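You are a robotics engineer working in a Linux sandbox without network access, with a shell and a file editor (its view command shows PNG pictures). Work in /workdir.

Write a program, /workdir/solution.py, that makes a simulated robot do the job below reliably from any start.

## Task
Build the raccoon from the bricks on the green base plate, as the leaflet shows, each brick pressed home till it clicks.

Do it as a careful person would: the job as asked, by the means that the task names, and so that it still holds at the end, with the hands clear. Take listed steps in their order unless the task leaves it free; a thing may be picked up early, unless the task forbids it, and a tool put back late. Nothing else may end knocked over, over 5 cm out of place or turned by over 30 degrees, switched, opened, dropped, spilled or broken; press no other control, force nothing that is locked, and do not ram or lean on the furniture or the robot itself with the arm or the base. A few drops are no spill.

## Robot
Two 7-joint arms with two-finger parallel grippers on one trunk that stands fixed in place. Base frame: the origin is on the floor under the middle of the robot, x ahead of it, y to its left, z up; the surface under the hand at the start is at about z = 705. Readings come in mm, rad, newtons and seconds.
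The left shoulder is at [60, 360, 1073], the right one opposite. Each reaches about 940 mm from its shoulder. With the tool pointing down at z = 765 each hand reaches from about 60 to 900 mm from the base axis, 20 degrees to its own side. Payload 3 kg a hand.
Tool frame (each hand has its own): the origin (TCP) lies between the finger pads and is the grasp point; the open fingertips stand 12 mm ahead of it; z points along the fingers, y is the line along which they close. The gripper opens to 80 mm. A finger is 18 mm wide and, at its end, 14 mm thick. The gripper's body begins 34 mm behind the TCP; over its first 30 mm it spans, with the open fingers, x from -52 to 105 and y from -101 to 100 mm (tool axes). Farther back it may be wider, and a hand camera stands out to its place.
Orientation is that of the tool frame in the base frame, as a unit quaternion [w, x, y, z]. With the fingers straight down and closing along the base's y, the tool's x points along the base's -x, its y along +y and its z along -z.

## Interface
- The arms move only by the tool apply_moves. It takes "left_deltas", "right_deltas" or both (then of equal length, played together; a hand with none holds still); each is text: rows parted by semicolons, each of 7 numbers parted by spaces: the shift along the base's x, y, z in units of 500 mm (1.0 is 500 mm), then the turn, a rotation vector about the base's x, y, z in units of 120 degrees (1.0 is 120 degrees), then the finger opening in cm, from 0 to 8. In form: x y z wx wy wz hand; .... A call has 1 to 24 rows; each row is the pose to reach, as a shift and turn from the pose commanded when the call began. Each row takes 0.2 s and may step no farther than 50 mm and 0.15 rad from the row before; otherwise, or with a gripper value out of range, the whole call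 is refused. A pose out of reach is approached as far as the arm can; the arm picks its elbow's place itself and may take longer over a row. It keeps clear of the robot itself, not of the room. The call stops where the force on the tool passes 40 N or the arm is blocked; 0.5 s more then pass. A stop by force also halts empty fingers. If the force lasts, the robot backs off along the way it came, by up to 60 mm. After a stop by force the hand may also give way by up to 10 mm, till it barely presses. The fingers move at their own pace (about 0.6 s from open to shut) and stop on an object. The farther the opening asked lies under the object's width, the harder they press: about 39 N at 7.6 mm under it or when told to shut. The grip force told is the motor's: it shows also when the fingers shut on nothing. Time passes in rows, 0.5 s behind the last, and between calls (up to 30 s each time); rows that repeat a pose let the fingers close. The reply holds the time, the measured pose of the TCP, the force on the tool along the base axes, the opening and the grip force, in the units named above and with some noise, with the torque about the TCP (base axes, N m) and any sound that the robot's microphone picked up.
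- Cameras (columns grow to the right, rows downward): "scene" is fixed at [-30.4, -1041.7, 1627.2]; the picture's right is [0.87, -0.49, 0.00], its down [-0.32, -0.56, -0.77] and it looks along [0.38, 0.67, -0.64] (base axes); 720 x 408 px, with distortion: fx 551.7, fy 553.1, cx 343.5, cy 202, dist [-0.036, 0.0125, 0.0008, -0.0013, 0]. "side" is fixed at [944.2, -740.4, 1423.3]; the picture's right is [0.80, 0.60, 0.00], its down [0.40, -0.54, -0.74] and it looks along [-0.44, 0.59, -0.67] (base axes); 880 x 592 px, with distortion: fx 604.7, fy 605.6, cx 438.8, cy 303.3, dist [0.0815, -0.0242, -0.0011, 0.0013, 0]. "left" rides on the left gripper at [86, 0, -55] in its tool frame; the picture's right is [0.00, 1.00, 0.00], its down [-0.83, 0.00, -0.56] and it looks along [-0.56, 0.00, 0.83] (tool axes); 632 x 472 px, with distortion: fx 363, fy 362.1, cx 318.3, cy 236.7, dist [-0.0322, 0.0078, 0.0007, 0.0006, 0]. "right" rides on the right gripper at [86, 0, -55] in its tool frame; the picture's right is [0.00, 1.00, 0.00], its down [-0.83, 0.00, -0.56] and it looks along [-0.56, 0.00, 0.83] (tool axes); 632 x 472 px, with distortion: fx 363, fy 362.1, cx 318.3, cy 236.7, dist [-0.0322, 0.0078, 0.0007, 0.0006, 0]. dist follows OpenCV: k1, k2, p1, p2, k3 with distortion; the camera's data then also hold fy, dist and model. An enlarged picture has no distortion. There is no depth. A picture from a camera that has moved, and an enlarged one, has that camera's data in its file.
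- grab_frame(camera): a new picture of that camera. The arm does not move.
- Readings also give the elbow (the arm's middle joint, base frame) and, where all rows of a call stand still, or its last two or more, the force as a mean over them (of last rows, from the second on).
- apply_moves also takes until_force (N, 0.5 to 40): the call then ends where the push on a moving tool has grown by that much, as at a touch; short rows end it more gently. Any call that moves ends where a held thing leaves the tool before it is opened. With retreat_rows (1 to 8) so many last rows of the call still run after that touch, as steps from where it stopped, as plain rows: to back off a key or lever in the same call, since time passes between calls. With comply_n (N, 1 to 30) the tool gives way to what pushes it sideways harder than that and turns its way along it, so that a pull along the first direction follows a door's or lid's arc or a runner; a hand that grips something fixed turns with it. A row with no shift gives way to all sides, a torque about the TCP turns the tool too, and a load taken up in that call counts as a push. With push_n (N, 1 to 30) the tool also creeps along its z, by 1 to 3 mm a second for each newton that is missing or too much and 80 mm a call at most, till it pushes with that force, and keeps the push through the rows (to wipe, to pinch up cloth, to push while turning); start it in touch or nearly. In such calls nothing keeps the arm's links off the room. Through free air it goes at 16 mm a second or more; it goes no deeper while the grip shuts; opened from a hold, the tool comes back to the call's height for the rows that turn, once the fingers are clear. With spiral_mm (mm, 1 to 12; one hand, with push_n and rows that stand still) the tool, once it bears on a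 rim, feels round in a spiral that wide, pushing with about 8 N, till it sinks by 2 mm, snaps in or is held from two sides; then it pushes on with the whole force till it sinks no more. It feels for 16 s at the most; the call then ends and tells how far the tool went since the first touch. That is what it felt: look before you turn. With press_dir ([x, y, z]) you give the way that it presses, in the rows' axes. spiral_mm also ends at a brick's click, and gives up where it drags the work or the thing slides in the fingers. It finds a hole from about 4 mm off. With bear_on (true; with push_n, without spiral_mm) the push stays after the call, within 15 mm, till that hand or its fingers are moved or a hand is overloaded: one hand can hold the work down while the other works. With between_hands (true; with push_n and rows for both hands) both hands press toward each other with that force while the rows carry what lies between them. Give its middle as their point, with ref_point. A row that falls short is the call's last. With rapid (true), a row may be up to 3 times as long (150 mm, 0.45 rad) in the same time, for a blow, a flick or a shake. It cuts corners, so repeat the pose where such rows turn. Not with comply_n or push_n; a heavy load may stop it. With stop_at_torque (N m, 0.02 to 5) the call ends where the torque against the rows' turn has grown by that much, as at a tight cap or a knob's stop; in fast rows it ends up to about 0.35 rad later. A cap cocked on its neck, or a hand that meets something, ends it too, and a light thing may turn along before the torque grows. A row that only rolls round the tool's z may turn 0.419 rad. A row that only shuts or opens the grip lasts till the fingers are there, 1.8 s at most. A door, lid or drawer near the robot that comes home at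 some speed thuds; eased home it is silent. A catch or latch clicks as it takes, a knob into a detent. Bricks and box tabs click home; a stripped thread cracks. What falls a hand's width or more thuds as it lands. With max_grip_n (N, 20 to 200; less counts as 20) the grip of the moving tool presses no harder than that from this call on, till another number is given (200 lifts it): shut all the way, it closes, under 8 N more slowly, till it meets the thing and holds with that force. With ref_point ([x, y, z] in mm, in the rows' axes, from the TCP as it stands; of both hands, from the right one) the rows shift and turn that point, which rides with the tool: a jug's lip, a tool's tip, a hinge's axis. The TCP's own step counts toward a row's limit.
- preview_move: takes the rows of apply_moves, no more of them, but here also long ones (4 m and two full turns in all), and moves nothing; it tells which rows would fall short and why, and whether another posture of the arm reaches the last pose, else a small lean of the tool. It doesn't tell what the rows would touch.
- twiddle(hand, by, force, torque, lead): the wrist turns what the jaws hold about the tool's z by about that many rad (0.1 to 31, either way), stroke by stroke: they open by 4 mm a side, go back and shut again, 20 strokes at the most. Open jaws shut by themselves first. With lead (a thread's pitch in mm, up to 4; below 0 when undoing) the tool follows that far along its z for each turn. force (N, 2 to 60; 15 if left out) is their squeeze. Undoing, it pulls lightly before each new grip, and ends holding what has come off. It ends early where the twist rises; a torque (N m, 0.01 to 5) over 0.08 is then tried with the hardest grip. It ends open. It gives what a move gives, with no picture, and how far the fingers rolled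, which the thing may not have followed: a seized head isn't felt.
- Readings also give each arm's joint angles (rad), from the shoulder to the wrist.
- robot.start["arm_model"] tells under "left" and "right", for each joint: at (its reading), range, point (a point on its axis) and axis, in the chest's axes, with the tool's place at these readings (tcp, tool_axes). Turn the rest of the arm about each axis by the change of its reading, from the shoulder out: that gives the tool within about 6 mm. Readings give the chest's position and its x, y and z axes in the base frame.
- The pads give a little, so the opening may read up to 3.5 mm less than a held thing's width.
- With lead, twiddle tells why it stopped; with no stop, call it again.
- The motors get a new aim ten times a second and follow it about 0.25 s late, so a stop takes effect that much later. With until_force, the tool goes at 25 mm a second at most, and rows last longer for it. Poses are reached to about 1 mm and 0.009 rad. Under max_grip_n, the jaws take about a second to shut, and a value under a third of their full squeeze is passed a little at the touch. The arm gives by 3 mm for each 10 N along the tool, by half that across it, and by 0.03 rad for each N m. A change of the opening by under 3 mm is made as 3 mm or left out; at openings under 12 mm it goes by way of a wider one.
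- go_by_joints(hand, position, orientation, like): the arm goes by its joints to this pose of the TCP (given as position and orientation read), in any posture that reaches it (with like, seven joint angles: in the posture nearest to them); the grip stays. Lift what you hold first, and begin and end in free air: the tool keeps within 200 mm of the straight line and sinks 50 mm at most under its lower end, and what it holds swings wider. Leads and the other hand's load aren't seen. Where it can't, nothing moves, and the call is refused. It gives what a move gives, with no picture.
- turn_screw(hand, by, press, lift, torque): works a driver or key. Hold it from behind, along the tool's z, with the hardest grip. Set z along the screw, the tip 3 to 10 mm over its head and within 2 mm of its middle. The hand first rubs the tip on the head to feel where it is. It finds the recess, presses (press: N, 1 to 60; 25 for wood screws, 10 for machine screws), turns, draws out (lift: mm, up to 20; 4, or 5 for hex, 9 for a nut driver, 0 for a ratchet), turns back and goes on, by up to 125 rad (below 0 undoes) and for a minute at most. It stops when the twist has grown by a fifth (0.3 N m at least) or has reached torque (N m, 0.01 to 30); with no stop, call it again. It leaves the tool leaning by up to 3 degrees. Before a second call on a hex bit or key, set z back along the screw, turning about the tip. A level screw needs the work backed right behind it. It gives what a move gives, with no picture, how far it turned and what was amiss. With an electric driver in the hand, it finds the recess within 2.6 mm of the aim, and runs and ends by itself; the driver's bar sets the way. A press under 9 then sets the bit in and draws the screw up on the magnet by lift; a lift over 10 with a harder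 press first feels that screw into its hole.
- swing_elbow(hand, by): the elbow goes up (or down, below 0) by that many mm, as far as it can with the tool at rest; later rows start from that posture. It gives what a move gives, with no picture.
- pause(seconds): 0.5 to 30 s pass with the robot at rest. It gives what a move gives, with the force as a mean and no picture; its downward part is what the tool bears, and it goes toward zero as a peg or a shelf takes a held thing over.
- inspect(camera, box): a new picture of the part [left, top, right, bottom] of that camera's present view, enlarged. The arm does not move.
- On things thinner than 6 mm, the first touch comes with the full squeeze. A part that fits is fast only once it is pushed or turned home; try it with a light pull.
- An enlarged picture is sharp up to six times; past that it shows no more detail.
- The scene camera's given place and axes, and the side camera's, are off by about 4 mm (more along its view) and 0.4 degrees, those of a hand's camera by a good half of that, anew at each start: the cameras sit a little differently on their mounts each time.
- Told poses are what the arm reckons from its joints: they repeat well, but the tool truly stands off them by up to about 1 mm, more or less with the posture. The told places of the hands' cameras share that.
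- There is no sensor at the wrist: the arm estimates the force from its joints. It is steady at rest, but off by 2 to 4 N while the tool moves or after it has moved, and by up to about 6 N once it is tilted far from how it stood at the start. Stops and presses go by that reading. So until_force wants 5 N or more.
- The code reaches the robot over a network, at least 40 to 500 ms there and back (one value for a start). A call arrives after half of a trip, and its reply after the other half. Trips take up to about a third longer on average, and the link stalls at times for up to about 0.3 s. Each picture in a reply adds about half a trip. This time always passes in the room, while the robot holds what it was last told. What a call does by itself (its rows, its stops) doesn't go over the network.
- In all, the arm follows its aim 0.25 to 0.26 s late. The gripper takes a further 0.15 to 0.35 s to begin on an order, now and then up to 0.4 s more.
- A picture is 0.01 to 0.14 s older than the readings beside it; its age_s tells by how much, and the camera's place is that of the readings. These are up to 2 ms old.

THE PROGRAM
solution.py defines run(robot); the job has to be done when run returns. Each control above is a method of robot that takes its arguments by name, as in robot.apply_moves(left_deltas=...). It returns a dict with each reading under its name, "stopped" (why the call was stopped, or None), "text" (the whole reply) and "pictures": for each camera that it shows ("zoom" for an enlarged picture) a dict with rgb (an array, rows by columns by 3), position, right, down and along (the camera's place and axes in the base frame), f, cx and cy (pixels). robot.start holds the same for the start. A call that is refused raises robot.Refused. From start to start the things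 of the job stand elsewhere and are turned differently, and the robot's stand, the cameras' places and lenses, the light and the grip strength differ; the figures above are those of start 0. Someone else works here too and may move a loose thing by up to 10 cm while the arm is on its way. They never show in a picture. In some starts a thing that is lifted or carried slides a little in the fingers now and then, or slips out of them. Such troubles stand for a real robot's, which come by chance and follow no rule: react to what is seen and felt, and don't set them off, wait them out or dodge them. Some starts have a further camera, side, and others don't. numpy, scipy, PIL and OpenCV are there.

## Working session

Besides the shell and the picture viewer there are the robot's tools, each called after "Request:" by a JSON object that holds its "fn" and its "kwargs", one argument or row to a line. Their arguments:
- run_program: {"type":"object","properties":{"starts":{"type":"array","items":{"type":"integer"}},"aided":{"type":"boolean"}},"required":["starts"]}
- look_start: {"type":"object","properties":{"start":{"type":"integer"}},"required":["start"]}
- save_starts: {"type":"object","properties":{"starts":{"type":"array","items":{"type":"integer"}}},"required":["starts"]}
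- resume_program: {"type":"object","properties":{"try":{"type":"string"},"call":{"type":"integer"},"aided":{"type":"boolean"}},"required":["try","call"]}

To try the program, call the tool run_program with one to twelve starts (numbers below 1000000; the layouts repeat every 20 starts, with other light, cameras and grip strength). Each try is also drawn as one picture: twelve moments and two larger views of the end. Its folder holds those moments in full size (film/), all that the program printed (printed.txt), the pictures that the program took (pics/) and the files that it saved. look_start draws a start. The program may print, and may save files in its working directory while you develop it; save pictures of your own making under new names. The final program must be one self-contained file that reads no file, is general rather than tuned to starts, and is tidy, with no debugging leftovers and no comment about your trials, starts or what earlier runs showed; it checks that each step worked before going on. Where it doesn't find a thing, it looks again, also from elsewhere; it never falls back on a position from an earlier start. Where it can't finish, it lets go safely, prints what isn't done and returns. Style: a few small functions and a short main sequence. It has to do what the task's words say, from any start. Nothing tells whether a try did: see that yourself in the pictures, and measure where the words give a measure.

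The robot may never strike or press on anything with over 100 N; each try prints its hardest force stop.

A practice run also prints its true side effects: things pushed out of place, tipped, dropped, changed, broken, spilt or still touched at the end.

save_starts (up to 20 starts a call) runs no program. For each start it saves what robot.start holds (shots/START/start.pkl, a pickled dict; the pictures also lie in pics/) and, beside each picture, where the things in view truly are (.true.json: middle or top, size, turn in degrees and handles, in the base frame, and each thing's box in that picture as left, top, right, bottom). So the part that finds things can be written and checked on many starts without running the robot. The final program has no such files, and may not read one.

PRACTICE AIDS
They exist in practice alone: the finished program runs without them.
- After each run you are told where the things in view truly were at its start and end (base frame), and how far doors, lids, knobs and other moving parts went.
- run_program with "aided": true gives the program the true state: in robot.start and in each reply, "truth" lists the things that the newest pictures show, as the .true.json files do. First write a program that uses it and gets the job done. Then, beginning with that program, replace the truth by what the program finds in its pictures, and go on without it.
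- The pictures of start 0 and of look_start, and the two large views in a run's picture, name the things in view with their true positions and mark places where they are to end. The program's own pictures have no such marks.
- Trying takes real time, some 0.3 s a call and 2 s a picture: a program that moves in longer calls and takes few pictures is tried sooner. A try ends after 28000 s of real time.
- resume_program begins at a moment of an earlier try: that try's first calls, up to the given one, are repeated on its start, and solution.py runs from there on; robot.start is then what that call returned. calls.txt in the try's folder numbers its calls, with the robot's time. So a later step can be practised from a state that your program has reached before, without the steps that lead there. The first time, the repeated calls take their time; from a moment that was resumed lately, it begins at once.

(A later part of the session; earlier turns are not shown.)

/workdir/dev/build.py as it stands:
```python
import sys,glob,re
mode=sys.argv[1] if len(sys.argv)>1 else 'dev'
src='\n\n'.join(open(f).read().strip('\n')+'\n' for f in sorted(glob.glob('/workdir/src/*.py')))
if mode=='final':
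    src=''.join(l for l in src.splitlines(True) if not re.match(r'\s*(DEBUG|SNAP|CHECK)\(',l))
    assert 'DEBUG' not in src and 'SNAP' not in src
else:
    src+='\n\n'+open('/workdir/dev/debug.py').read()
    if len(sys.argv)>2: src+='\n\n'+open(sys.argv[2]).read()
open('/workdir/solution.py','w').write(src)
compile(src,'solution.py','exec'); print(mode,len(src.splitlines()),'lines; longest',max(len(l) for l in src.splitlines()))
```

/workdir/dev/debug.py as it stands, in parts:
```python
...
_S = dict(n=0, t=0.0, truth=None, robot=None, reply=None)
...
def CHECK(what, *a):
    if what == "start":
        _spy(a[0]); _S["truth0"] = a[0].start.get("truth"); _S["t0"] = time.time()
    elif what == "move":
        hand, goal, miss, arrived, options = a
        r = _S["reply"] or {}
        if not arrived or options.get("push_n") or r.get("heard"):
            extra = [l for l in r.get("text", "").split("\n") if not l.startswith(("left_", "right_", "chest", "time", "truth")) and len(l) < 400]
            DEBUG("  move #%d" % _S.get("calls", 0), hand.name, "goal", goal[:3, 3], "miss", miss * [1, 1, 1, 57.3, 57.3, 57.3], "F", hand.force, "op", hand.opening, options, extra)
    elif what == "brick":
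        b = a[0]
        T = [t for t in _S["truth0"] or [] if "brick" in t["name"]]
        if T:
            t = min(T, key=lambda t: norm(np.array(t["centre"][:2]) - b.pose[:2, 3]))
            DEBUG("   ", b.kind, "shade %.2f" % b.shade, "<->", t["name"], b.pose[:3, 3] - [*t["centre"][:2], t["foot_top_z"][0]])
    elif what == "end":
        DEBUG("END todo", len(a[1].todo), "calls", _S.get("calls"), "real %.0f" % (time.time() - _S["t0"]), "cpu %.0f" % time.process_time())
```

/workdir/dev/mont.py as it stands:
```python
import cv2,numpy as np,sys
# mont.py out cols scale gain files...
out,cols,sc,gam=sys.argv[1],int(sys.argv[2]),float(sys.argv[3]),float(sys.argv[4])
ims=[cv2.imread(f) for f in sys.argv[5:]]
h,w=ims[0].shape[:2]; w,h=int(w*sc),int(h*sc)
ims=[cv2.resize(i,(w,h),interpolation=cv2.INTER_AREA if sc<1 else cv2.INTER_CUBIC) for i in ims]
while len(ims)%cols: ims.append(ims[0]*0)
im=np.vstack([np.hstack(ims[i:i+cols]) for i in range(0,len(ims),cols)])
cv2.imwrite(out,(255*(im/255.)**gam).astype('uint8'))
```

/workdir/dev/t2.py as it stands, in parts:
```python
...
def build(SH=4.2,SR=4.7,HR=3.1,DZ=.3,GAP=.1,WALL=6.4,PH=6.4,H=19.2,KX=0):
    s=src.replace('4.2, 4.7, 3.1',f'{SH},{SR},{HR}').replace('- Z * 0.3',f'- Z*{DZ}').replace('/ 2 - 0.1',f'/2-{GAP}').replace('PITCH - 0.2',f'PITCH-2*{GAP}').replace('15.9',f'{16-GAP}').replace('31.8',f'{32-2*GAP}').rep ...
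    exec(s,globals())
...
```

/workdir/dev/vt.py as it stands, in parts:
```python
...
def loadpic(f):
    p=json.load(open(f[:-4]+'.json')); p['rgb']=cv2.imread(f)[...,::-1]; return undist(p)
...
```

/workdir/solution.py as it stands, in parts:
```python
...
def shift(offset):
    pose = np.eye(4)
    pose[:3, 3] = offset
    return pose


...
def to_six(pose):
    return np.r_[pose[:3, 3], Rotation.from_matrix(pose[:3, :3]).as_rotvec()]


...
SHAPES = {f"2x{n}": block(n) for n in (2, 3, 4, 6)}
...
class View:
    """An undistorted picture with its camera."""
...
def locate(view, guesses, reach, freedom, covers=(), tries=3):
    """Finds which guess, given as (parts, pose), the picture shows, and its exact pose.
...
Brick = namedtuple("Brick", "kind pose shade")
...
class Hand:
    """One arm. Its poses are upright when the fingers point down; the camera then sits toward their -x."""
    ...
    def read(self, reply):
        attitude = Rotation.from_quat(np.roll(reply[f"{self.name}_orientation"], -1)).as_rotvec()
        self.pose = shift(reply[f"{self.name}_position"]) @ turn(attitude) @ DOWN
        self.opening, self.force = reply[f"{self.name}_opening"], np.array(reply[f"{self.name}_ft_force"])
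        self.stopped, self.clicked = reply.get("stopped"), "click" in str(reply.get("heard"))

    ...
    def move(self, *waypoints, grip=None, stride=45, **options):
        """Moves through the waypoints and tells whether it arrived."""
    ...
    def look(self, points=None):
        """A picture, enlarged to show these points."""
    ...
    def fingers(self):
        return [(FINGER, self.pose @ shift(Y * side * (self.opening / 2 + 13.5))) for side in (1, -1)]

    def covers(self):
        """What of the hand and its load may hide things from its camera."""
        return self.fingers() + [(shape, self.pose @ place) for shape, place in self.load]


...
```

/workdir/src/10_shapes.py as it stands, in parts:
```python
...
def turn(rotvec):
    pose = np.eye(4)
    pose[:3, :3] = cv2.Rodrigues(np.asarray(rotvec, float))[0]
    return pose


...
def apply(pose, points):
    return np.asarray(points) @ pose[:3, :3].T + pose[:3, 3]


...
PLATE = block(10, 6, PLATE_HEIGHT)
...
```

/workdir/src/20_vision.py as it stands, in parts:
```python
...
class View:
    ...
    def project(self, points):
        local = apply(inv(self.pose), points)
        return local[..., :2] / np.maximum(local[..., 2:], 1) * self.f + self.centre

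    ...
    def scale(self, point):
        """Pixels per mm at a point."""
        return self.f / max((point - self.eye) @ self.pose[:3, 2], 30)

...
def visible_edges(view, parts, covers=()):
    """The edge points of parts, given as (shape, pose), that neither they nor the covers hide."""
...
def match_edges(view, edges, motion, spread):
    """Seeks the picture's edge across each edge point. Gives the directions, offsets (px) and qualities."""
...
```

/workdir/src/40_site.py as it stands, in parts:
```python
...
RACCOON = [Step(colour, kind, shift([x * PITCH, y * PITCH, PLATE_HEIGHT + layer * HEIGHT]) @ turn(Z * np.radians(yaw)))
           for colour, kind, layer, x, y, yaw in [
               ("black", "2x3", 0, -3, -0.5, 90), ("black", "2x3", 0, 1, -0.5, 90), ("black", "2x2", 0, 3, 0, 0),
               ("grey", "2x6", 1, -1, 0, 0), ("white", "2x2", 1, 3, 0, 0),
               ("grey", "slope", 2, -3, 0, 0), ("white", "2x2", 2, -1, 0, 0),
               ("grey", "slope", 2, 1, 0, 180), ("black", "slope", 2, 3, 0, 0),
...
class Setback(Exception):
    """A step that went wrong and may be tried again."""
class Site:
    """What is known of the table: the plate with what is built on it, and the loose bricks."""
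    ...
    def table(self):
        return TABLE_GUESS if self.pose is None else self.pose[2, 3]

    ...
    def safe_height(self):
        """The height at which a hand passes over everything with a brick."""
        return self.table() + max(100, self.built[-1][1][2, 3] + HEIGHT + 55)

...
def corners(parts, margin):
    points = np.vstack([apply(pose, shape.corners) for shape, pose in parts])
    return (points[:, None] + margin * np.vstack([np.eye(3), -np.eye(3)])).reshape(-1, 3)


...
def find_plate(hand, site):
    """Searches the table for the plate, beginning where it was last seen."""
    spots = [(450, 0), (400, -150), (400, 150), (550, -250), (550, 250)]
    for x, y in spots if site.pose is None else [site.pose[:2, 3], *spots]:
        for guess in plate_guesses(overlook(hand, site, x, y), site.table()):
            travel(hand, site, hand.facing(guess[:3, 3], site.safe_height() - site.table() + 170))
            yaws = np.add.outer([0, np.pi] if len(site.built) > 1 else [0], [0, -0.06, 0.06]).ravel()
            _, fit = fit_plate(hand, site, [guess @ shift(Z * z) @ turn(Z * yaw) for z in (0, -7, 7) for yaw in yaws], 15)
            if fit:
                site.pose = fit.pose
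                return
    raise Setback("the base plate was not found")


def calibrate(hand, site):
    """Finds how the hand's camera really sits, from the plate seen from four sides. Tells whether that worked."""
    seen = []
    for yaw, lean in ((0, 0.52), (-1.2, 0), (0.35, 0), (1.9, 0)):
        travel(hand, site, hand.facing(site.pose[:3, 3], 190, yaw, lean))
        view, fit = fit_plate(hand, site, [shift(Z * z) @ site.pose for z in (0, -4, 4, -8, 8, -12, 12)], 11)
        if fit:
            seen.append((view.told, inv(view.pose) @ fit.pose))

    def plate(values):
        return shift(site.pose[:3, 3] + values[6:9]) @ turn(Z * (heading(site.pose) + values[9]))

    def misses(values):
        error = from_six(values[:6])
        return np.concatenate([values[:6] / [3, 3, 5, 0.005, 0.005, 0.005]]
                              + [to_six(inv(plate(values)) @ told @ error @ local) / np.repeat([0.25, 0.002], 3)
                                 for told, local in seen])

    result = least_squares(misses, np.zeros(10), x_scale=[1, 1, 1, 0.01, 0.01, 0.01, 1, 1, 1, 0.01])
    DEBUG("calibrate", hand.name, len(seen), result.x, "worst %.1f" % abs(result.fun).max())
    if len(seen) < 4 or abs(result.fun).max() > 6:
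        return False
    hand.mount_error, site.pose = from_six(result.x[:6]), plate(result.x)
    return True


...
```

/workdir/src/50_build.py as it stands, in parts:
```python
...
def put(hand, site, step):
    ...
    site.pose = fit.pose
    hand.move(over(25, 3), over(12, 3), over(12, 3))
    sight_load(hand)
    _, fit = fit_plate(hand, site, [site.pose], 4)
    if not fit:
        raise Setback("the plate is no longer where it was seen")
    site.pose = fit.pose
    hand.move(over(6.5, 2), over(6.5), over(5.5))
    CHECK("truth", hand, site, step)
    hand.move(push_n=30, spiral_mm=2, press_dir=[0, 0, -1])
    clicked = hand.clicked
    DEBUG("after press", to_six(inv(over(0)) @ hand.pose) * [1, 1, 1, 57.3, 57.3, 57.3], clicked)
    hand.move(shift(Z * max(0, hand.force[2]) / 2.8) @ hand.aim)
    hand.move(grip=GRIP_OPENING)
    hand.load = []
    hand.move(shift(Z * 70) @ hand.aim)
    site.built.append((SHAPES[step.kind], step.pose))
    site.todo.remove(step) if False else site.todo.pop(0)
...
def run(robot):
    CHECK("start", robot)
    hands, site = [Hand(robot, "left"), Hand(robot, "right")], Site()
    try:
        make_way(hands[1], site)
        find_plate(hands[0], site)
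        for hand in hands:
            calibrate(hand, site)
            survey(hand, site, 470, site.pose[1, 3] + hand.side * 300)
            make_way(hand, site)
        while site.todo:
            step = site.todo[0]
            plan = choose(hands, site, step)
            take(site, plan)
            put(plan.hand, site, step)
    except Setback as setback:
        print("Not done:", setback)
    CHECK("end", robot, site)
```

```bash
cd /workdir/runs/009_start0; head -40 printed.txt; ls; cat calls.txt | tail -14 | cut -c1-330; python3 ../../dev/mont.py /workdir/dev/a.jpg 3 0.8 1 $(ls s*_hover.jpg s*_load.jpg) $(ls s*_plate.jpg | tail -3)
```

```text
[  7.1]   move #4 left goal [ 543.43 -255.44  880.78] miss [-143.38   86.24    8.31  -16.26    0.12   24.  ] F [ 0.5 -2.5  1.6] op 80.0 {} ['left hand out of reach, approached as far as the arm can: row 5 (row 5: the arm is stretched; short by 38.0 mm and 0.105 rad)', "left joints allow a turn about the tool's z of: [4.189, -1.745]"]
[  7.1] plate q 0.92 stray 0.000 filled 0.98 [ 498.95 -199.21  702.13   -0.      0.     -2.8 ]
[  8.8]   move #6 left goal [ 532.83 -242.26  803.21] miss [-163.67   85.24   92.61  -14.86    4.37   23.82] F [ 1.  -2.6  0.5] op 80.0 {} ['left hand out of reach, approached as far as the arm can: row 2 (row 2: the arm is stretched; short by 38.0 mm and 0.087 rad)', "left joints allow a turn about the tool's z of: [4.189, -1.745]"]
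[  8.8] plate q 0.91 stray 0.000 filled 0.99 [ 498.58 -199.25  701.96   -0.      0.     -2.8 ]
[ 12.6] plate q 0.87 stray 0.000 filled 0.99 [ 503.16 -198.95  702.38   -0.      0.01   -2.8 ]
[ 16.6] plate q 0.92 stray 0.000 filled 0.97 [ 500.61 -199.35  702.24    0.      0.01   -2.8 ]
[ 20.6] plate q 0.88 stray 0.000 filled 0.98 [ 500.09 -196.38  702.      0.      0.     -2.8 ]
[ 20.6] calibrate left 4 [ 1.69  0.56 -3.54 -0.    0.   -0.01  2.72  1.48  3.48  0.01] worst 3.0
[ 27.9] recognise 2x4 q 0.88 [600.68 194.13 711.09] spot [601.16 190.88 709.61]
[ 27.9]     2x4 shade -0.00 <-> grey two-by-four brick [2.68 1.13 0.09]
[ 27.9] recognise 2x4 q 0.87 [520.51 251.33 711.77] spot [518.47 261.93 709.61]
[ 27.9]     2x4 shade 0.47 <-> white two-by-four brick [2.51 1.33 0.77]
[ 27.9] recognise 2x2 q 0.89 [588.87 280.03 710.38] spot [588.8  278.94 709.61]
[ 27.9]     2x2 shade 0.43 <-> white two-by-two brick [ 2.87  2.03 -0.62]
[ 27.9] recognise 2x2 q 0.92 [619.51 107.79 711.57] spot [619.32 107.69 709.61]
[ 27.9]     2x2 shade 0.32 <-> white two-by-two brick [2.51 0.79 0.57]
[ 27.9] recognise 2x6 q 0.81 [454.04 230.62 710.54] spot [455.41 219.14 709.61]
[ 27.9]     2x6 shade -0.87 <-> black two-by-six brick [ 2.04  1.62 -0.46]
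[ 27.9] recognise 2x3 q 0.80 [536.8  160.05 709.32] spot [535.61 168.07 709.61]
[ 27.9]     2x3 shade -0.89 <-> black two-by-three brick [ 1.8   1.05 -1.68]
[ 27.9] recognise slope q 0.82 [469.98 121.59 709.09] spot [469.11 120.63 709.61]
[ 27.9]     slope shade -0.96 <-> black two-by-two sloped brick [ 1.98  1.59 -1.91]
[ 39.1] plate q 0.89 stray 0.000 filled 0.97 [ 498.48 -199.5   710.59    0.      0.     -2.79]
[ 43.4] plate q 0.88 stray 0.000 filled 0.98 [ 497.37 -195.65  709.62    0.      0.     -2.79]
[ 47.5] plate q 0.89 stray 0.000 filled 0.99 [ 497.35 -201.43  709.14    0.     -0.     -2.79]
[ 51.6] plate q 0.86 stray 0.000 filled 0.99 [ 503.39 -201.65  709.27    0.01   -0.     -2.79]
[ 51.6] calibrate right 4 [ 0.48  1.58  4.95 -0.   -0.    0.   -1.28 -0.82  0.46 -0.  ] worst 2.2
[ 58.1] recognise 2x6 q 0.87 [ 526.64 -402.17  710.85] spot [ 525.79 -375.86  710.07]
[ 58.1]     2x6 shade -0.10 <-> grey two-by-six brick [ 0.64 -1.17 -0.15]
[ 58.1] recognise slope q 0.89 [ 606.6  -515.22  709.99] spot [ 604.98 -516.32  710.07]
[ 58.1]     slope shade -0.08 <-> grey two-by-two sloped brick [ 0.6  -1.22 -1.01]
[ 58.1] recognise slope q 0.82 [ 444.68 -569.16  710.53] spot [ 445.02 -570.16  710.07]
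[ 58.1]     slope shade 0.15 <-> grey two-by-two sloped brick [-0.32 -1.16 -0.47]
[ 58.1] recognise slope q 0.83 [ 433.52 -356.48  707.83] spot [ 433.13 -356.79  710.07]
[ 58.1]     slope shade -1.00 <-> black two-by-two sloped brick [-0.48  0.52 -3.17]
[ 58.1] recognise slope q 0.84 [ 553.31 -539.36  707.85] spot [ 553.16 -541.16  710.07]
[ 58.1]     slope shade -1.01 <-> black two-by-two sloped brick [ 0.31 -1.36 -3.15]
[ 58.1] recognise 2x3 q 0.78 [ 597.67 -432.61  709.28] spot [ 594.12 -432.53  710.07]
[ 58.1]     2x3 shade -0.97 <-> black two-by-three brick [ 0.67 -0.61 -1.72]
[ 58.1] recognise 2x2 q 0.83 [ 596.94 -369.33  708.47] spot [ 596.88 -369.58  710.07]
calls.txt
film
film.png
pics
printed.txt
s001_plate.jpg
s002_plate.jpg
s003_plate.jpg
s004_plate.jpg
s005_plate.jpg
s006_wide.jpg
s007_recognise.jpg
s008_recognise.jpg
s009_recognise.jpg
s010_recognise.jpg
s011_recognise.jpg
s012_recognise.jpg
s013_recognise.jpg
s014_plate.jpg
s015_plate.jpg
s016_plate.jpg
s017_plate.jpg
s018_wide.jpg
s019_recognise.jpg
s020_recognise.jpg
s021_recognise.jpg
s022_recognise.jpg
s023_recognise.jpg
s024_recognise.jpg
s025_recognise.jpg
s026_recognise.jpg
s027_recognise.jpg
s028_recognise.jpg
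s029_hover.jpg
s030_load.jpg
s031_plate.jpg
s032_load.jpg
s033_plate.jpg
s034_plate.jpg
solution.py
51 74.2 s apply_moves
52 75.5 s apply_moves
53 79.5 s apply_moves
54 79.7 s inspect
55 79.9 s inspect
56 81.4 s apply_moves
57 81.6 s inspect
58 81.8 s inspect
59 83.3 s apply_moves
60 100.5 s apply_moves
61 101.3 s apply_moves
62 102.6 s apply_moves
63 103.6 s apply_moves
64 103.8 s inspect
```

View /workdir/dev/a.jpg

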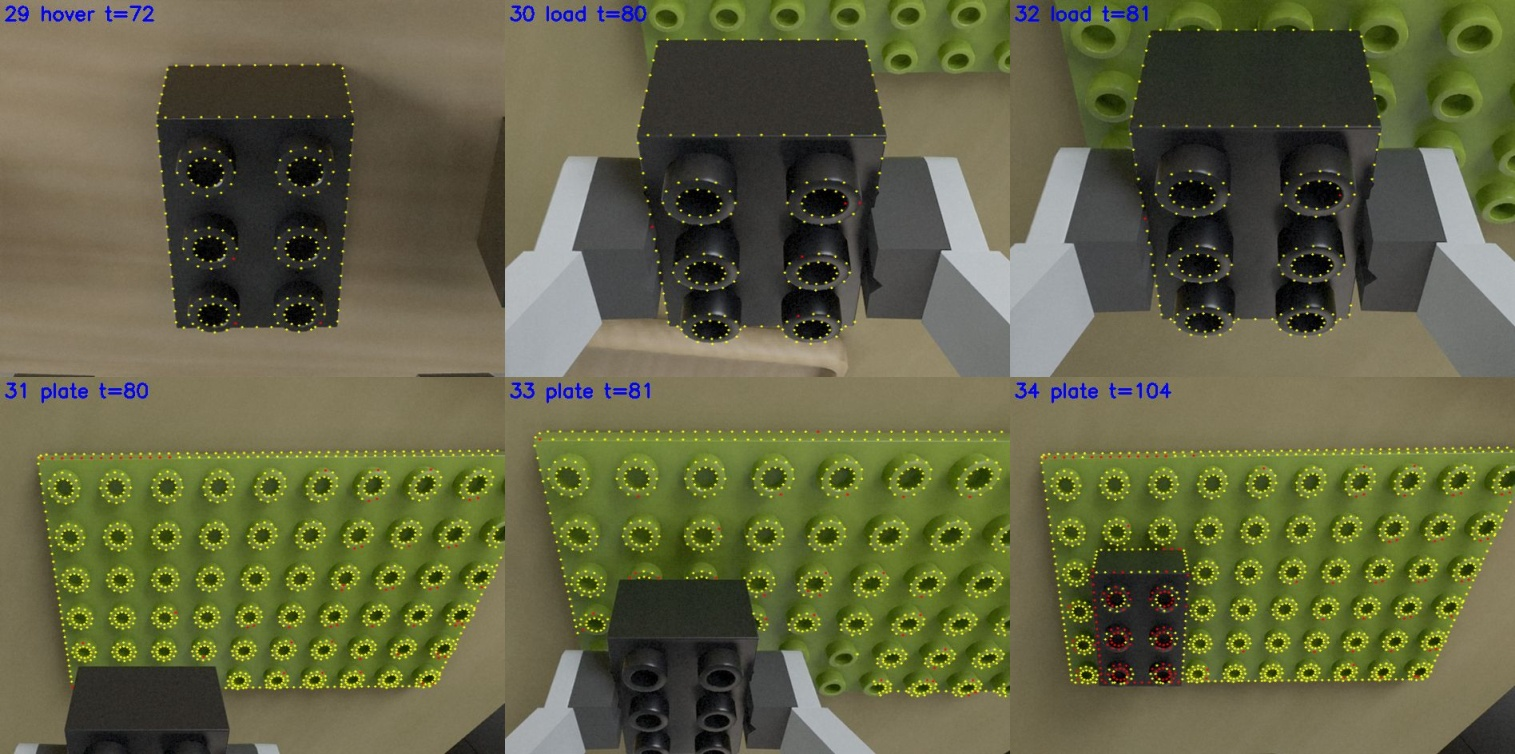

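```bash
cd /workdir; python3 - <<'E'
s=open('src/40_site.py').read()
s=s.replace("for yaw, lean in ((0, 0.52), (-1.2, 0), (0.35, 0), (1.9, 0)):","for yaw, lean in ((-1.2, 0), (0.2, -0.2), (1.6, 0.55), (1.9, 0)):")
s=s.replace("site.safe_height() - site.table() + 170))","site.safe_height() - site.table() + 170, lean=0))")
open('src/40_site.py','w').write(s)
s=open('src/50_build.py').read()
s=s.replace('''    CHECK("truth", hand, site, step)
''','''    CHECK("save")
    CHECK("experiment", hand, site, step)
''')
s=s.replace('''    CHECK("start", robot)
    hands, site = [Hand(robot, "left"), Hand(robot, "right")], Site()
''','''    hands, site = [Hand(robot, "left"), Hand(robot, "right")], Site()
    CHECK("start", robot, hands, site)
''')
s=s.replace('''            step = site.todo[0]
''','''            step = site.todo[0]
            CHECK("save")
''')
open('src/50_build.py','w').write(s)
s=open('dev/debug.py').read()
s=s.replace('''_S["t0"] = time.time()
''','''_S["t0"] = time.time(); _S["hands"], _S["site"] = a[1:3]
    elif what == "save":
        hands, site = _S["hands"], _S["site"]
        name = {id(v): k for k, v in SHAPES.items()}
        d = dict(calls=_S.get("calls", 0), hands=[dict(aim=h.aim, grip=h.grip, load=[(name[id(s)], p) for s, p in h.load], camera=h.camera, mount_error=h.mount_error,
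                 first=dict(position=h.first_view.told[:3, 3], right=h.first_view.told[:3, 0], down=h.first_view.told[:3, 1], along=h.first_view.told[:3, 2], f=h.first_view.f, cx=h.first_view.centre[0], cy=h.first_view.centre[1], size=h.first_view.size)) for h in hands],
                 pose=site.pose, done=len(RACCOON) - len(site.todo), loose=[tuple(b) for b in site.loose])
        pickle.dump(d, open("state_%d.pkl" % d["calls"], "wb"))
    elif what == "experiment":
        if "experiment" in globals(): experiment(*a)
''')
s+='''

def _restore(robot, blob):
    import base64
    d = pickle.loads(base64.b64decode(blob))
    hands = []
    for name, h in zip(("left", "right"), d["hands"]):
        hand = Hand.__new__(Hand)
        hand.robot, hand.name, hand.side = robot, name, 1 if name == "left" else -1
        hand.shoulder = np.array([60, 360 * hand.side, 1073.])
        hand.read(robot.start)
        hand.aim, hand.grip, hand.camera, hand.mount_error = h["aim"], h["grip"], h["camera"], h["mount_error"]
        hand.load = [(SHAPES[k], p) for k, p in h["load"]]
        hand.first_view = View(dict(h["first"], rgb=np.zeros((*h["first"]["size"][::-1], 3))))
        hands.append(hand)
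    site = Site()
    site.pose = d["pose"]; site.loose = [Brick(*b) for b in d["loose"]]
    site.built += [(SHAPES[s.kind], s.pose) for s in RACCOON[:d["done"]]]; site.todo = list(RACCOON[d["done"]:])
    CHECK("start", robot, hands, site); _S["calls"] = d["calls"]
    return hands, site


DEG = np.array([1, 1, 1, 57.3, 57.3, 57.3])
'''
open('dev/debug.py','w').write(s)
s=open('dev/build.py').read()
s=s.replace("open('/workdir/solution.py','w')","""if len(sys.argv)>3:
    import base64; src+='\\n\\nBLOB = %r\\n'%base64.b64encode(open(sys.argv[3],'rb').read())
open('/workdir/solution.py','w')""")
open('dev/build.py','w').write(s)
E
cat > dev/e1.py <<'E'
def rel(hand, site, step):
    shape, place = hand.load[0]
    view = hand.look(corners([(shape, hand.pose @ place)], 9))
    fit = locate(view, [([(shape, np.eye(4))], hand.pose @ place)], 3, [4, 2, 4, 0.005, 0.1, 0.005], hand.fingers())
    view = hand.look(corners([(shape, hand.pose @ place)], 50))
    f2 = locate(view, [(site.built, site.pose)], 3, [5, 5, 5, 0.02, 0.02, 0.05], hand.covers())
    moved = to_six(inv(site.pose) @ f2.pose) * DEG
    site.pose = f2.pose
    hand.load = [(shape, inv(hand.pose) @ fit.pose)]
    return to_six(inv(site.pose @ step.pose) @ fit.pose) * DEG, moved[[0, 1, 5]], to_six(inv(place) @ hand.load[0][1])[[0, 2, 4]] * [1, 1, 57.3]


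def experiment(hand, site, step):
    def over(h, dx=0, dy=0):
        return site.pose @ step.pose @ shift([dx, dy, h]) @ inv(hand.load[0][1])
    for dx, dy in [(0, 0), (.6, 0), (-.6, 0), (0, .6), (0, -.6), (1.2, 0), (-1.2, 0), (0, 1.2), (0, -1.2), (0, 0)]:
        hand.move(over(6.5, dx, dy), over(6.5, dx, dy))
        a = hand.aim
        goal = over(1.5, dx, dy)
        hand.move(goal, goal, goal, stride=1.5)
        F = hand.force
        print((dx, dy), "F", F, "rel %s plate moved %s inhand %s" % rel(hand, site, step), hand.clicked)
        hand.aim = goal
    raise Setback("experiment over")
E
python3 dev/build.py dev dev/e1.py
```

```text
dev 846 lines; longest 271
```

Request:
{"fn": "run_program", "kwargs": {
  "starts": [0],
  "aided": false
}}

```text
start 0: the program ran to its end; ended at 118 s after 99 calls; force stops 0; side effects: brick raccoon is still touched; picture: runs/010_start0/film.png
truly, at the start (base frame, mm): light green base plate middle [500.0, -199.0, 710.0], turned -160.0 degrees; black two-by-three brick middle [535.0, 159.0, 723.0], turned 101.0 degrees; black two-by-three brick middle [597.0, -432.0, 723.0], turned -176.0 degrees; black two-by-two brick middle [596.0, -369.0, 723.0], turned 94.0 degrees; grey two-by-six brick middle [526.0, -401.0, 723.0], turned 92.0 degrees; white two-by-two brick middle [617.0, 107.0, 723.0], turned 95.0 degrees; white two-by-two brick middle [586.0, 278.0, 723.0], turned 96.0 degrees; grey two-by-two sloped brick middle [606.0, -514.0, 723.0], turned -161.0 degrees; grey two-by-two sloped brick middle [445.0, -568.0, 723.0], turned 147.0 degrees; black two-by-two sloped brick middle [468.0, 120.0, 723.0], turned 101.0 degrees; white two-by-four brick middle [518.0, 250.0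, 723.0], turned -79.0 degrees; black two-by-six brick middle [452.0, 229.0, 723.0], turned -81.0 degrees; grey two-by-four brick middle [598.0, 193.0, 723.0], turned 100.0 degrees; black two-by-two sloped brick middle [553.0, -538.0, 723.0], turned -105.0 degrees; black two-by-two sloped brick middle [434.0, -357.0, 723.0], turned -19.0 degrees; wooden play tray middle [539.0, 172.0, 712.0], turned -81.0 degrees
truly, at the end (base frame, mm): light green base plate middle [504.0, -202.0, 710.0], turned -160.0 degrees; black two-by-three brick middle [535.0, 159.0, 723.0], turned 101.0 degrees; black two-by-three brick middle [547.0, -178.0, 726.0], turned -70.0 degrees; black two-by-two brick middle [596.0, -369.0, 723.0], turned 94.0 degrees; grey two-by-six brick middle [526.0, -401.0, 723.0], turned 92.0 degrees; white two-by-two brick middle [617.0, 107.0, 723.0], turned 95.0 degrees; white two-by-two brick middle [586.0, 278.0, 723.0], turned 96.0 degrees; grey two-by-two sloped brick middle [606.0, -514.0, 723.0], turned -161.0 degrees; grey two-by-two sloped brick middle [445.0, -568.0, 723.0], turned 147.0 degrees; black two-by-two sloped brick middle [468.0, 120.0, 723.0], turned 101.0 degrees; white two-by-four brick middle [518.0, 250.0, 723.0], turned -79.0 degrees; black two-by-six brick middle [452.0, 229.0, 723.0], turned -81.0 degrees; grey two-by-four brick middle [598.0, 193.0, 723.0], turned 100.0 degrees; black two-by-two sloped brick middle [553.0, -538.0, 723.0], turned -105.0 degrees; black two-by-two sloped brick middle [434.0, -357.0, 723.0], turned -19.0 degrees; left birch drawer middle [531.0, -156.0, 591.0], slid to 0.0 (shut 0.0, open 304.0)
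truly, parts that move: left birch drawer slides from 0 (shut) to 304 (open) mm: 0 at the start, 0 to 0 on the way, 0 at the end
0.24 [ 346.62 -858.59  709.85] spot [ 350.73 -861.22  709.79]
[ 58.2] recognise slope q 0.23 [ 348.73 -836.51  715.34] spot [ 356.38 -841.84  709.79]
[ 58.2] recognise slope q 0.31 [ 750.94 -593.93  710.08] spot [ 742.17 -597.89  709.79]
[ 68.0] plan black 2x3 right cost 0.1 [-0.   0.  20.5] wrist [-33.57  44.36]
[ 71.3] hover q 0.90 [ 0.66 -0.1   1.55 -0.01 -0.24 -0.1 ]
[ 79.7] load q 0.87 moved [-0.8  -1.01  0.55 -0.08  0.07  0.2 ]
[ 79.7] plate q 0.86 stray 0.000 filled 0.99 [ 500.21 -198.71  705.57    0.     -0.     -2.78]
[ 81.6] load q 0.87 moved [-0.28 -0.12  0.11 -0.07  0.05 -0.08]
[ 81.6] plate q 0.86 stray 0.000 filled 0.98 [ 500.09 -198.67  705.82    0.     -0.     -2.78]
[ 86.3]   move #61 right goal [ 543.58 -175.    733.36] miss [-0.2  -0.82  2.54  0.08 -0.34  0.05] F [-1.7 -2.6  7.9] op 30.7 {} ["right joints allow a turn about the tool's z of: [4.363, -2.793]"]
(0, 0) F [-1.7 -2.6  7.9] rel [ 0.16  0.66  4.16 -0.    0.27  0.26] plate moved [-0.5  -0.03 -0.03] inhand [ 0.08  0.18 -0.06] False
[ 89.7]   move #65 right goal [ 543.9  -175.46  733.25] miss [-0.52 -0.14  2.75  0.03 -0.11 -0.15] F [-1.4 -0.9  4.5] op 30.7 {} ["right joints allow a turn about the tool's z of: [4.363, -2.793]"]
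(0.6, 0) F [-1.4 -0.9  4.5] rel [ 0.96 -0.11  4.19  0.01  0.26 -0.29] plate moved [ 0.13 -0.17  0.02] inhand [-0.31 -0.2   0.15] False
(-0.6, 0) F [-0.4 -1.   3.2] rel [-0.69 -0.01  3.28 -0.15 -0.09  0.08] plate moved [-0.74  0.36 -0.1 ] inhand [ 0.05  0.11 -0.1 ] False
(0, 0.6) F [-1.7  0.2  4.7] rel [-0.68 -0.01  3.29 -0.17 -0.11  0.11] plate moved [-0.99  0.94 -0.06] inhand [ 0.21  0.   -0.01] False
(0, -0.6) F [-0.5 -0.4  3.2] rel [-0.68 -0.01  3.38 -0.15 -0.07  0.12] plate moved [0.27 0.68 0.02] inhand [ 0.07 -0.02  0.06] False
(1.2, 0) F [ 0.3 -0.4  5.2] rel [-0.79 -0.02  3.3  -0.13 -0.01  0.07] plate moved [-0.51  1.75 -0.03] inhand [-0.3   0.18  0.1 ] False
(-1.2, 0) F [ 0.3 -0.4  4.7] rel [-0.67 -0.02  3.33 -0.14 -0.09  0.09] plate moved [-0.02 -0.27  0.04] inhand [ 0.45  0.05 -0.06] False
(0, 1.2) F [-0.8 -0.3  5. ] rel [-0.69  0.01  3.24  0.17  0.21  0.1 ] plate moved [-1.45  0.58 -0.03] inhand [ 0.17 -0.24 -0.05] False
(0, -1.2) F [-1.1 -0.7  3.4] rel [-0.68  0.01  3.19  0.22  0.19  0.08] plate moved [ 1.   -0.17 -0.48] inhand [-0.28 -0.19 -0.  ] False
(0, 0) F [1.9 0.  2.7] rel [-0.71 -0.02  3.22 -0.16 -0.13  0.1 ] plate moved [ 0.05  0.12 -0.08] inhand [0.05 0.26 0.05] False
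Not done: experiment over
[117.0] END todo 14 calls 99 real 168 cpu 15
```

```bash
cd /workdir; ls runs/010_start0 runs/010_start0/pics | tr '\n' ' '; cat runs/010_start0/pics/$(ls runs/010_start0/pics | tail -2 | head -1); grep calibrate runs/010_start0/printed.txt; head -8 runs/010_start0/printed.txt
```

```text
runs/010_start0: calls.txt film film.png pics printed.txt s001_plate.jpg s002_plate.jpg s003_plate.jpg s004_plate.jpg s005_plate.jpg s006_wide.jpg s007_recognise.jpg s008_recognise.jpg s009_recognise.jpg s010_recognise.jpg s011_recognise.jpg s012_recognise.jpg s013_recognise.jpg s014_plate.jpg s015_plate.jpg s016_plate.jpg s017_plate.jpg s018_wide.jpg s019_recognise.jpg s020_recognise.jpg s021_recognise.jpg s022_recognise.jpg s023_recognise.jpg s024_recognise.jpg s025_recognise.jpg s026_recognise.jpg s027_recognise.jpg s028_recognise.jpg s029_hover.jpg s030_load.jpg s031_plate.jpg s032_load.jpg s033_plate.jpg solution.py state_46.pkl state_59.pkl  runs/010_start0/pics: 000_left.json 000_left.png 000_right.json 000_right.png 000_scene.json 000_scene.png 000_side.json 000_side.png 003_zoom.json 003_zoom.png 006_zoom.json 006_zoom.png 008_zoom.json 008_zoom.png 011_zoom.json 011_zoom.png 013_zoom.json 013_zoom.png 016_zoom.json 016_zoom.png 020_zoom.json 020_zoom.png 021_zoom.json 021_zoom.png 022_zoom.json 022_zoom.png 023_zoom.json 023_zoom.png 024_zoom.json 024_zoom.png 025_zoom.json 025_zoom.png 027_zoom.json 027_zoom.png 028_zoom.json 028_zoom.png 032_zoom.json 032_zoom.png 034_zoom.json 034_zoom.png 037_zoom.json 037_zoom.png 039_zoom.json 039_zoom.png 043_zoom.json 043_zoom.png 044_zoom.json 044_zoom.png 045_zoom.json 045_zoom.png 046_zoom.json 046_zoom.png 047_zoom.json 047_zoom.png 048_zoom.json 048_zoom.png 049_zoom.json 049_zoom.png 050_zoom.json 050_zoom.png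 052_zoom.json 052_zoom.png 053_zoom.json 053_zoom.png 054_zoom.json 054_zoom.png 059_zoom.json 059_zoom.png 065_zoom.json 065_zoom.png 066_zoom.json 066_zoom.png 068_zoom.json 068_zoom.png 069_zoom.json 069_zoom.png 074_zoom.json 074_zoom.png 075_zoom.json 075_zoom.png 078_zoom.json 078_zoom.png 079_zoom.json 079_zoom.png 083_zoom.json 083_zoom.png 084_zoom.json 084_zoom.png 087_zoom.json 087_zoom.png 088_zoom.json 088_zoom.png 092_zoom.json 092_zoom.png 093_zoom.json 093_zoom.png 096_zoom.json 096_zoom.png 097_zoom.json 097_zoom.png 101_zoom.json 101_zoom.png 102_zoom.json 102_zoom.png 105_zoom.json 105_zoom.png 106_zoom.json 106_zoom.png 110_zoom.json 110_zoom.png 111_zoom.json 111_zoom.png 114_zoom.json 114_zoom.png 115_zoom.json 115_zoom.png {"position": [574.8, -257.7, 791.1], "right": [-0.9421, -0.3353, -0.0017], "down": [-0.2792, 0.7821, 0.5572], "along": [-0.1855, 0.5253, -0.8304], "f": 397.2, "cx": 348.9, "cy": 207.3, "age_s": 0.046}[ 22.5] calibrate left 4 [ 1.22 -0.46 -1.85 -0.    0.   -0.01  0.18  1.79  1.36  0.01] worst 2.8
[ 51.7] calibrate right 4 [ 0.03  1.22  5.16 -0.    0.   -0.   -1.6  -0.91  2.03  0.  ] worst 1.7
[  8.2] plate q 0.91 stray 0.000 filled 0.98 [ 501.55 -199.43  702.4     0.      0.01   -2.8 ]
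[ 11.6] plate q 0.88 stray 0.000 filled 0.99 [ 502.84 -198.94  702.48   -0.      0.01   -2.8 ]
[ 15.5] plate q 0.91 stray 0.000 filled 0.97 [ 501.32 -199.46  702.12    0.01    0.01   -2.79]
[ 19.3]   move #10 left goal [ 455.2  -233.95  801.79] miss [-18.67  -7.89  -6.51 -10.83 -13.36  22.98] F [-1.2 -1.6 -1. ] op 80.0 {} ['left hand out of reach, approached as far as the arm can: row 13 (row 13: the arm would meet the other arm; short by 4.0 mm and 0.105 rad)', "left joints allow a turn about the tool's z of: [2.967, -0.698]"]
[ 19.3] plate q 0.94 stray 0.000 filled 0.99 [ 500.24 -197.75  702.37    0.      0.01   -2.8 ]
[ 22.5] plate q 0.87 stray 0.000 filled 0.98 [ 500.1  -196.09  701.97    0.      0.     -2.8 ]
[ 22.5] calibrate left 4 [ 1.22 -0.46 -1.85 -0.    0.   -0.01  0.18  1.79  1.36  0.01] worst 2.8
[ 29.8] recognise 2x4 q 0.87 [599.71 194.28 709.55] spot [598.74 199.98 707.76]
```

```bash
cd /workdir; cat > dev/t8.py <<'E'
exec(open('/workdir/dev/vt.py').read())
DEG=np.array([1,1,1,57.3,57.3,57.3])
d=pickle.load(open('runs/010_start0/state_59.pkl','rb')); h=d['hands'][1]; M=h['mount_error']
S=SHAPES['2x3']; step=shift([-48,-8,6.1])@turn(Z*np.pi/2)
def V(n): return View(loadpic(f'runs/010_start0/pics/{n:03d}_zoom.png'),M)
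pl=d['pose']
ims=[]
for a,b in ((74,75),(78,79),(83,84),(87,88),(92,93),(96,97),(101,102),(105,106),(110,111),(114,115)):
    va,vb=V(a),V(b); H=va.told@inv(h['camera'])
    f=locate(va,[([(S,np.eye(4))],H@h['load'][0][1])],3,[4,2,4,.005,.1,.005])
    g=locate(vb,[([(PLATE,np.eye(4))],pl)],4,[5,5,5,.02,.02,.05],[(S,f.pose)]); pl=g.pose
    print(a,to_six(inv(pl@step)@f.pose)*DEG, 'eye',apply(inv(pl@step),va.eye), to_six(inv(H)@f.pose)*DEG)
P=f.pose
e=visible_edges(va,[(S,P)]); ac,off,q=match_edges(va,e,np.eye(4),2.5)
loc=apply(inv(P),e.points); sc=va.scale(P[:3,3]); print(sc)
im=cv2.resize(np.ascontiguousarray((255*(va.rgb[...,::-1]/255)**.45).astype('uint8')),None,fx=2.4,fy=2.4,interpolation=cv2.INTER_CUBIC)
for p,a_,o,qq in zip(va.project(e.points),ac,off,q):
    if qq>.3:
        p0=(p+.5)*2.4-.5; cv2.line(im,tuple(np.int32(p0*16)),tuple(np.int32((p0+a_*o*2.4*8)*16)),(0,0,255),1,cv2.LINE_AA,4); cv2.circle(im,tuple(np.int32(p0*16)),20,(0,255,255),-1,cv2.LINE_AA,4)
cv2.imwrite('dev/a.jpg',im)
E
python3 dev/t8.py
```

```text
74 [ 0.17  0.65  4.16 -0.02  0.27  0.27] eye [82.64  0.59 75.63] [  -0.52   -0.07  -19.78    0.12   -0.03 -179.74]
78 [ 0.94 -0.12  4.18  0.01  0.27 -0.33] eye [83.35 -1.08 75.74] [  -0.5    -0.07  -19.78    0.23   -0.01 -179.75]
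83 [-0.72 -0.03  3.26 -0.18 -0.08  0.07] eye [81.24 -0.13 75.33] [  -0.51   -0.07  -19.77    0.25   -0.02 -179.76]
87 [-0.73  0.    3.25 -0.19 -0.11  0.08] eye [81.2  -0.06 75.36] [  -0.51   -0.08  -19.78    0.24   -0.02 -179.79]
92 [-0.67 -0.02  3.37 -0.19 -0.08  0.11] eye [81.26 -0.08 75.39] [  -0.55   -0.08  -19.75    0.22   -0.01 -179.77]
96 [-0.77 -0.04  3.28 -0.21 -0.05  0.08] eye [81.23 -0.05 75.39] [  -0.46   -0.05  -19.8     0.3     0.01 -179.8 ]
101 [-0.7  -0.01  3.27 -0.18 -0.11  0.07] eye [81.19 -0.09 75.37] [  -0.53   -0.07  -19.76    0.25   -0.02 -179.79]
105 [-0.73  0.01  3.21  0.14  0.2   0.09] eye [81.58 -0.45 74.86] [  -0.52   -0.09  -19.76    0.25   -0.03 -179.79]
110 [-0.71  0.02  3.17  0.21  0.2   0.06] eye [81.59 -0.55 74.81] [  -0.53   -0.08  -19.75    0.24   -0.03 -179.81]
114 [-0.75 -0.03  3.2  -0.17 -0.1   0.07] eye [81.18 -0.17 75.28] [  -0.51   -0.07  -19.75    0.24    0.05 -179.8 ]
7.215089565430343
```

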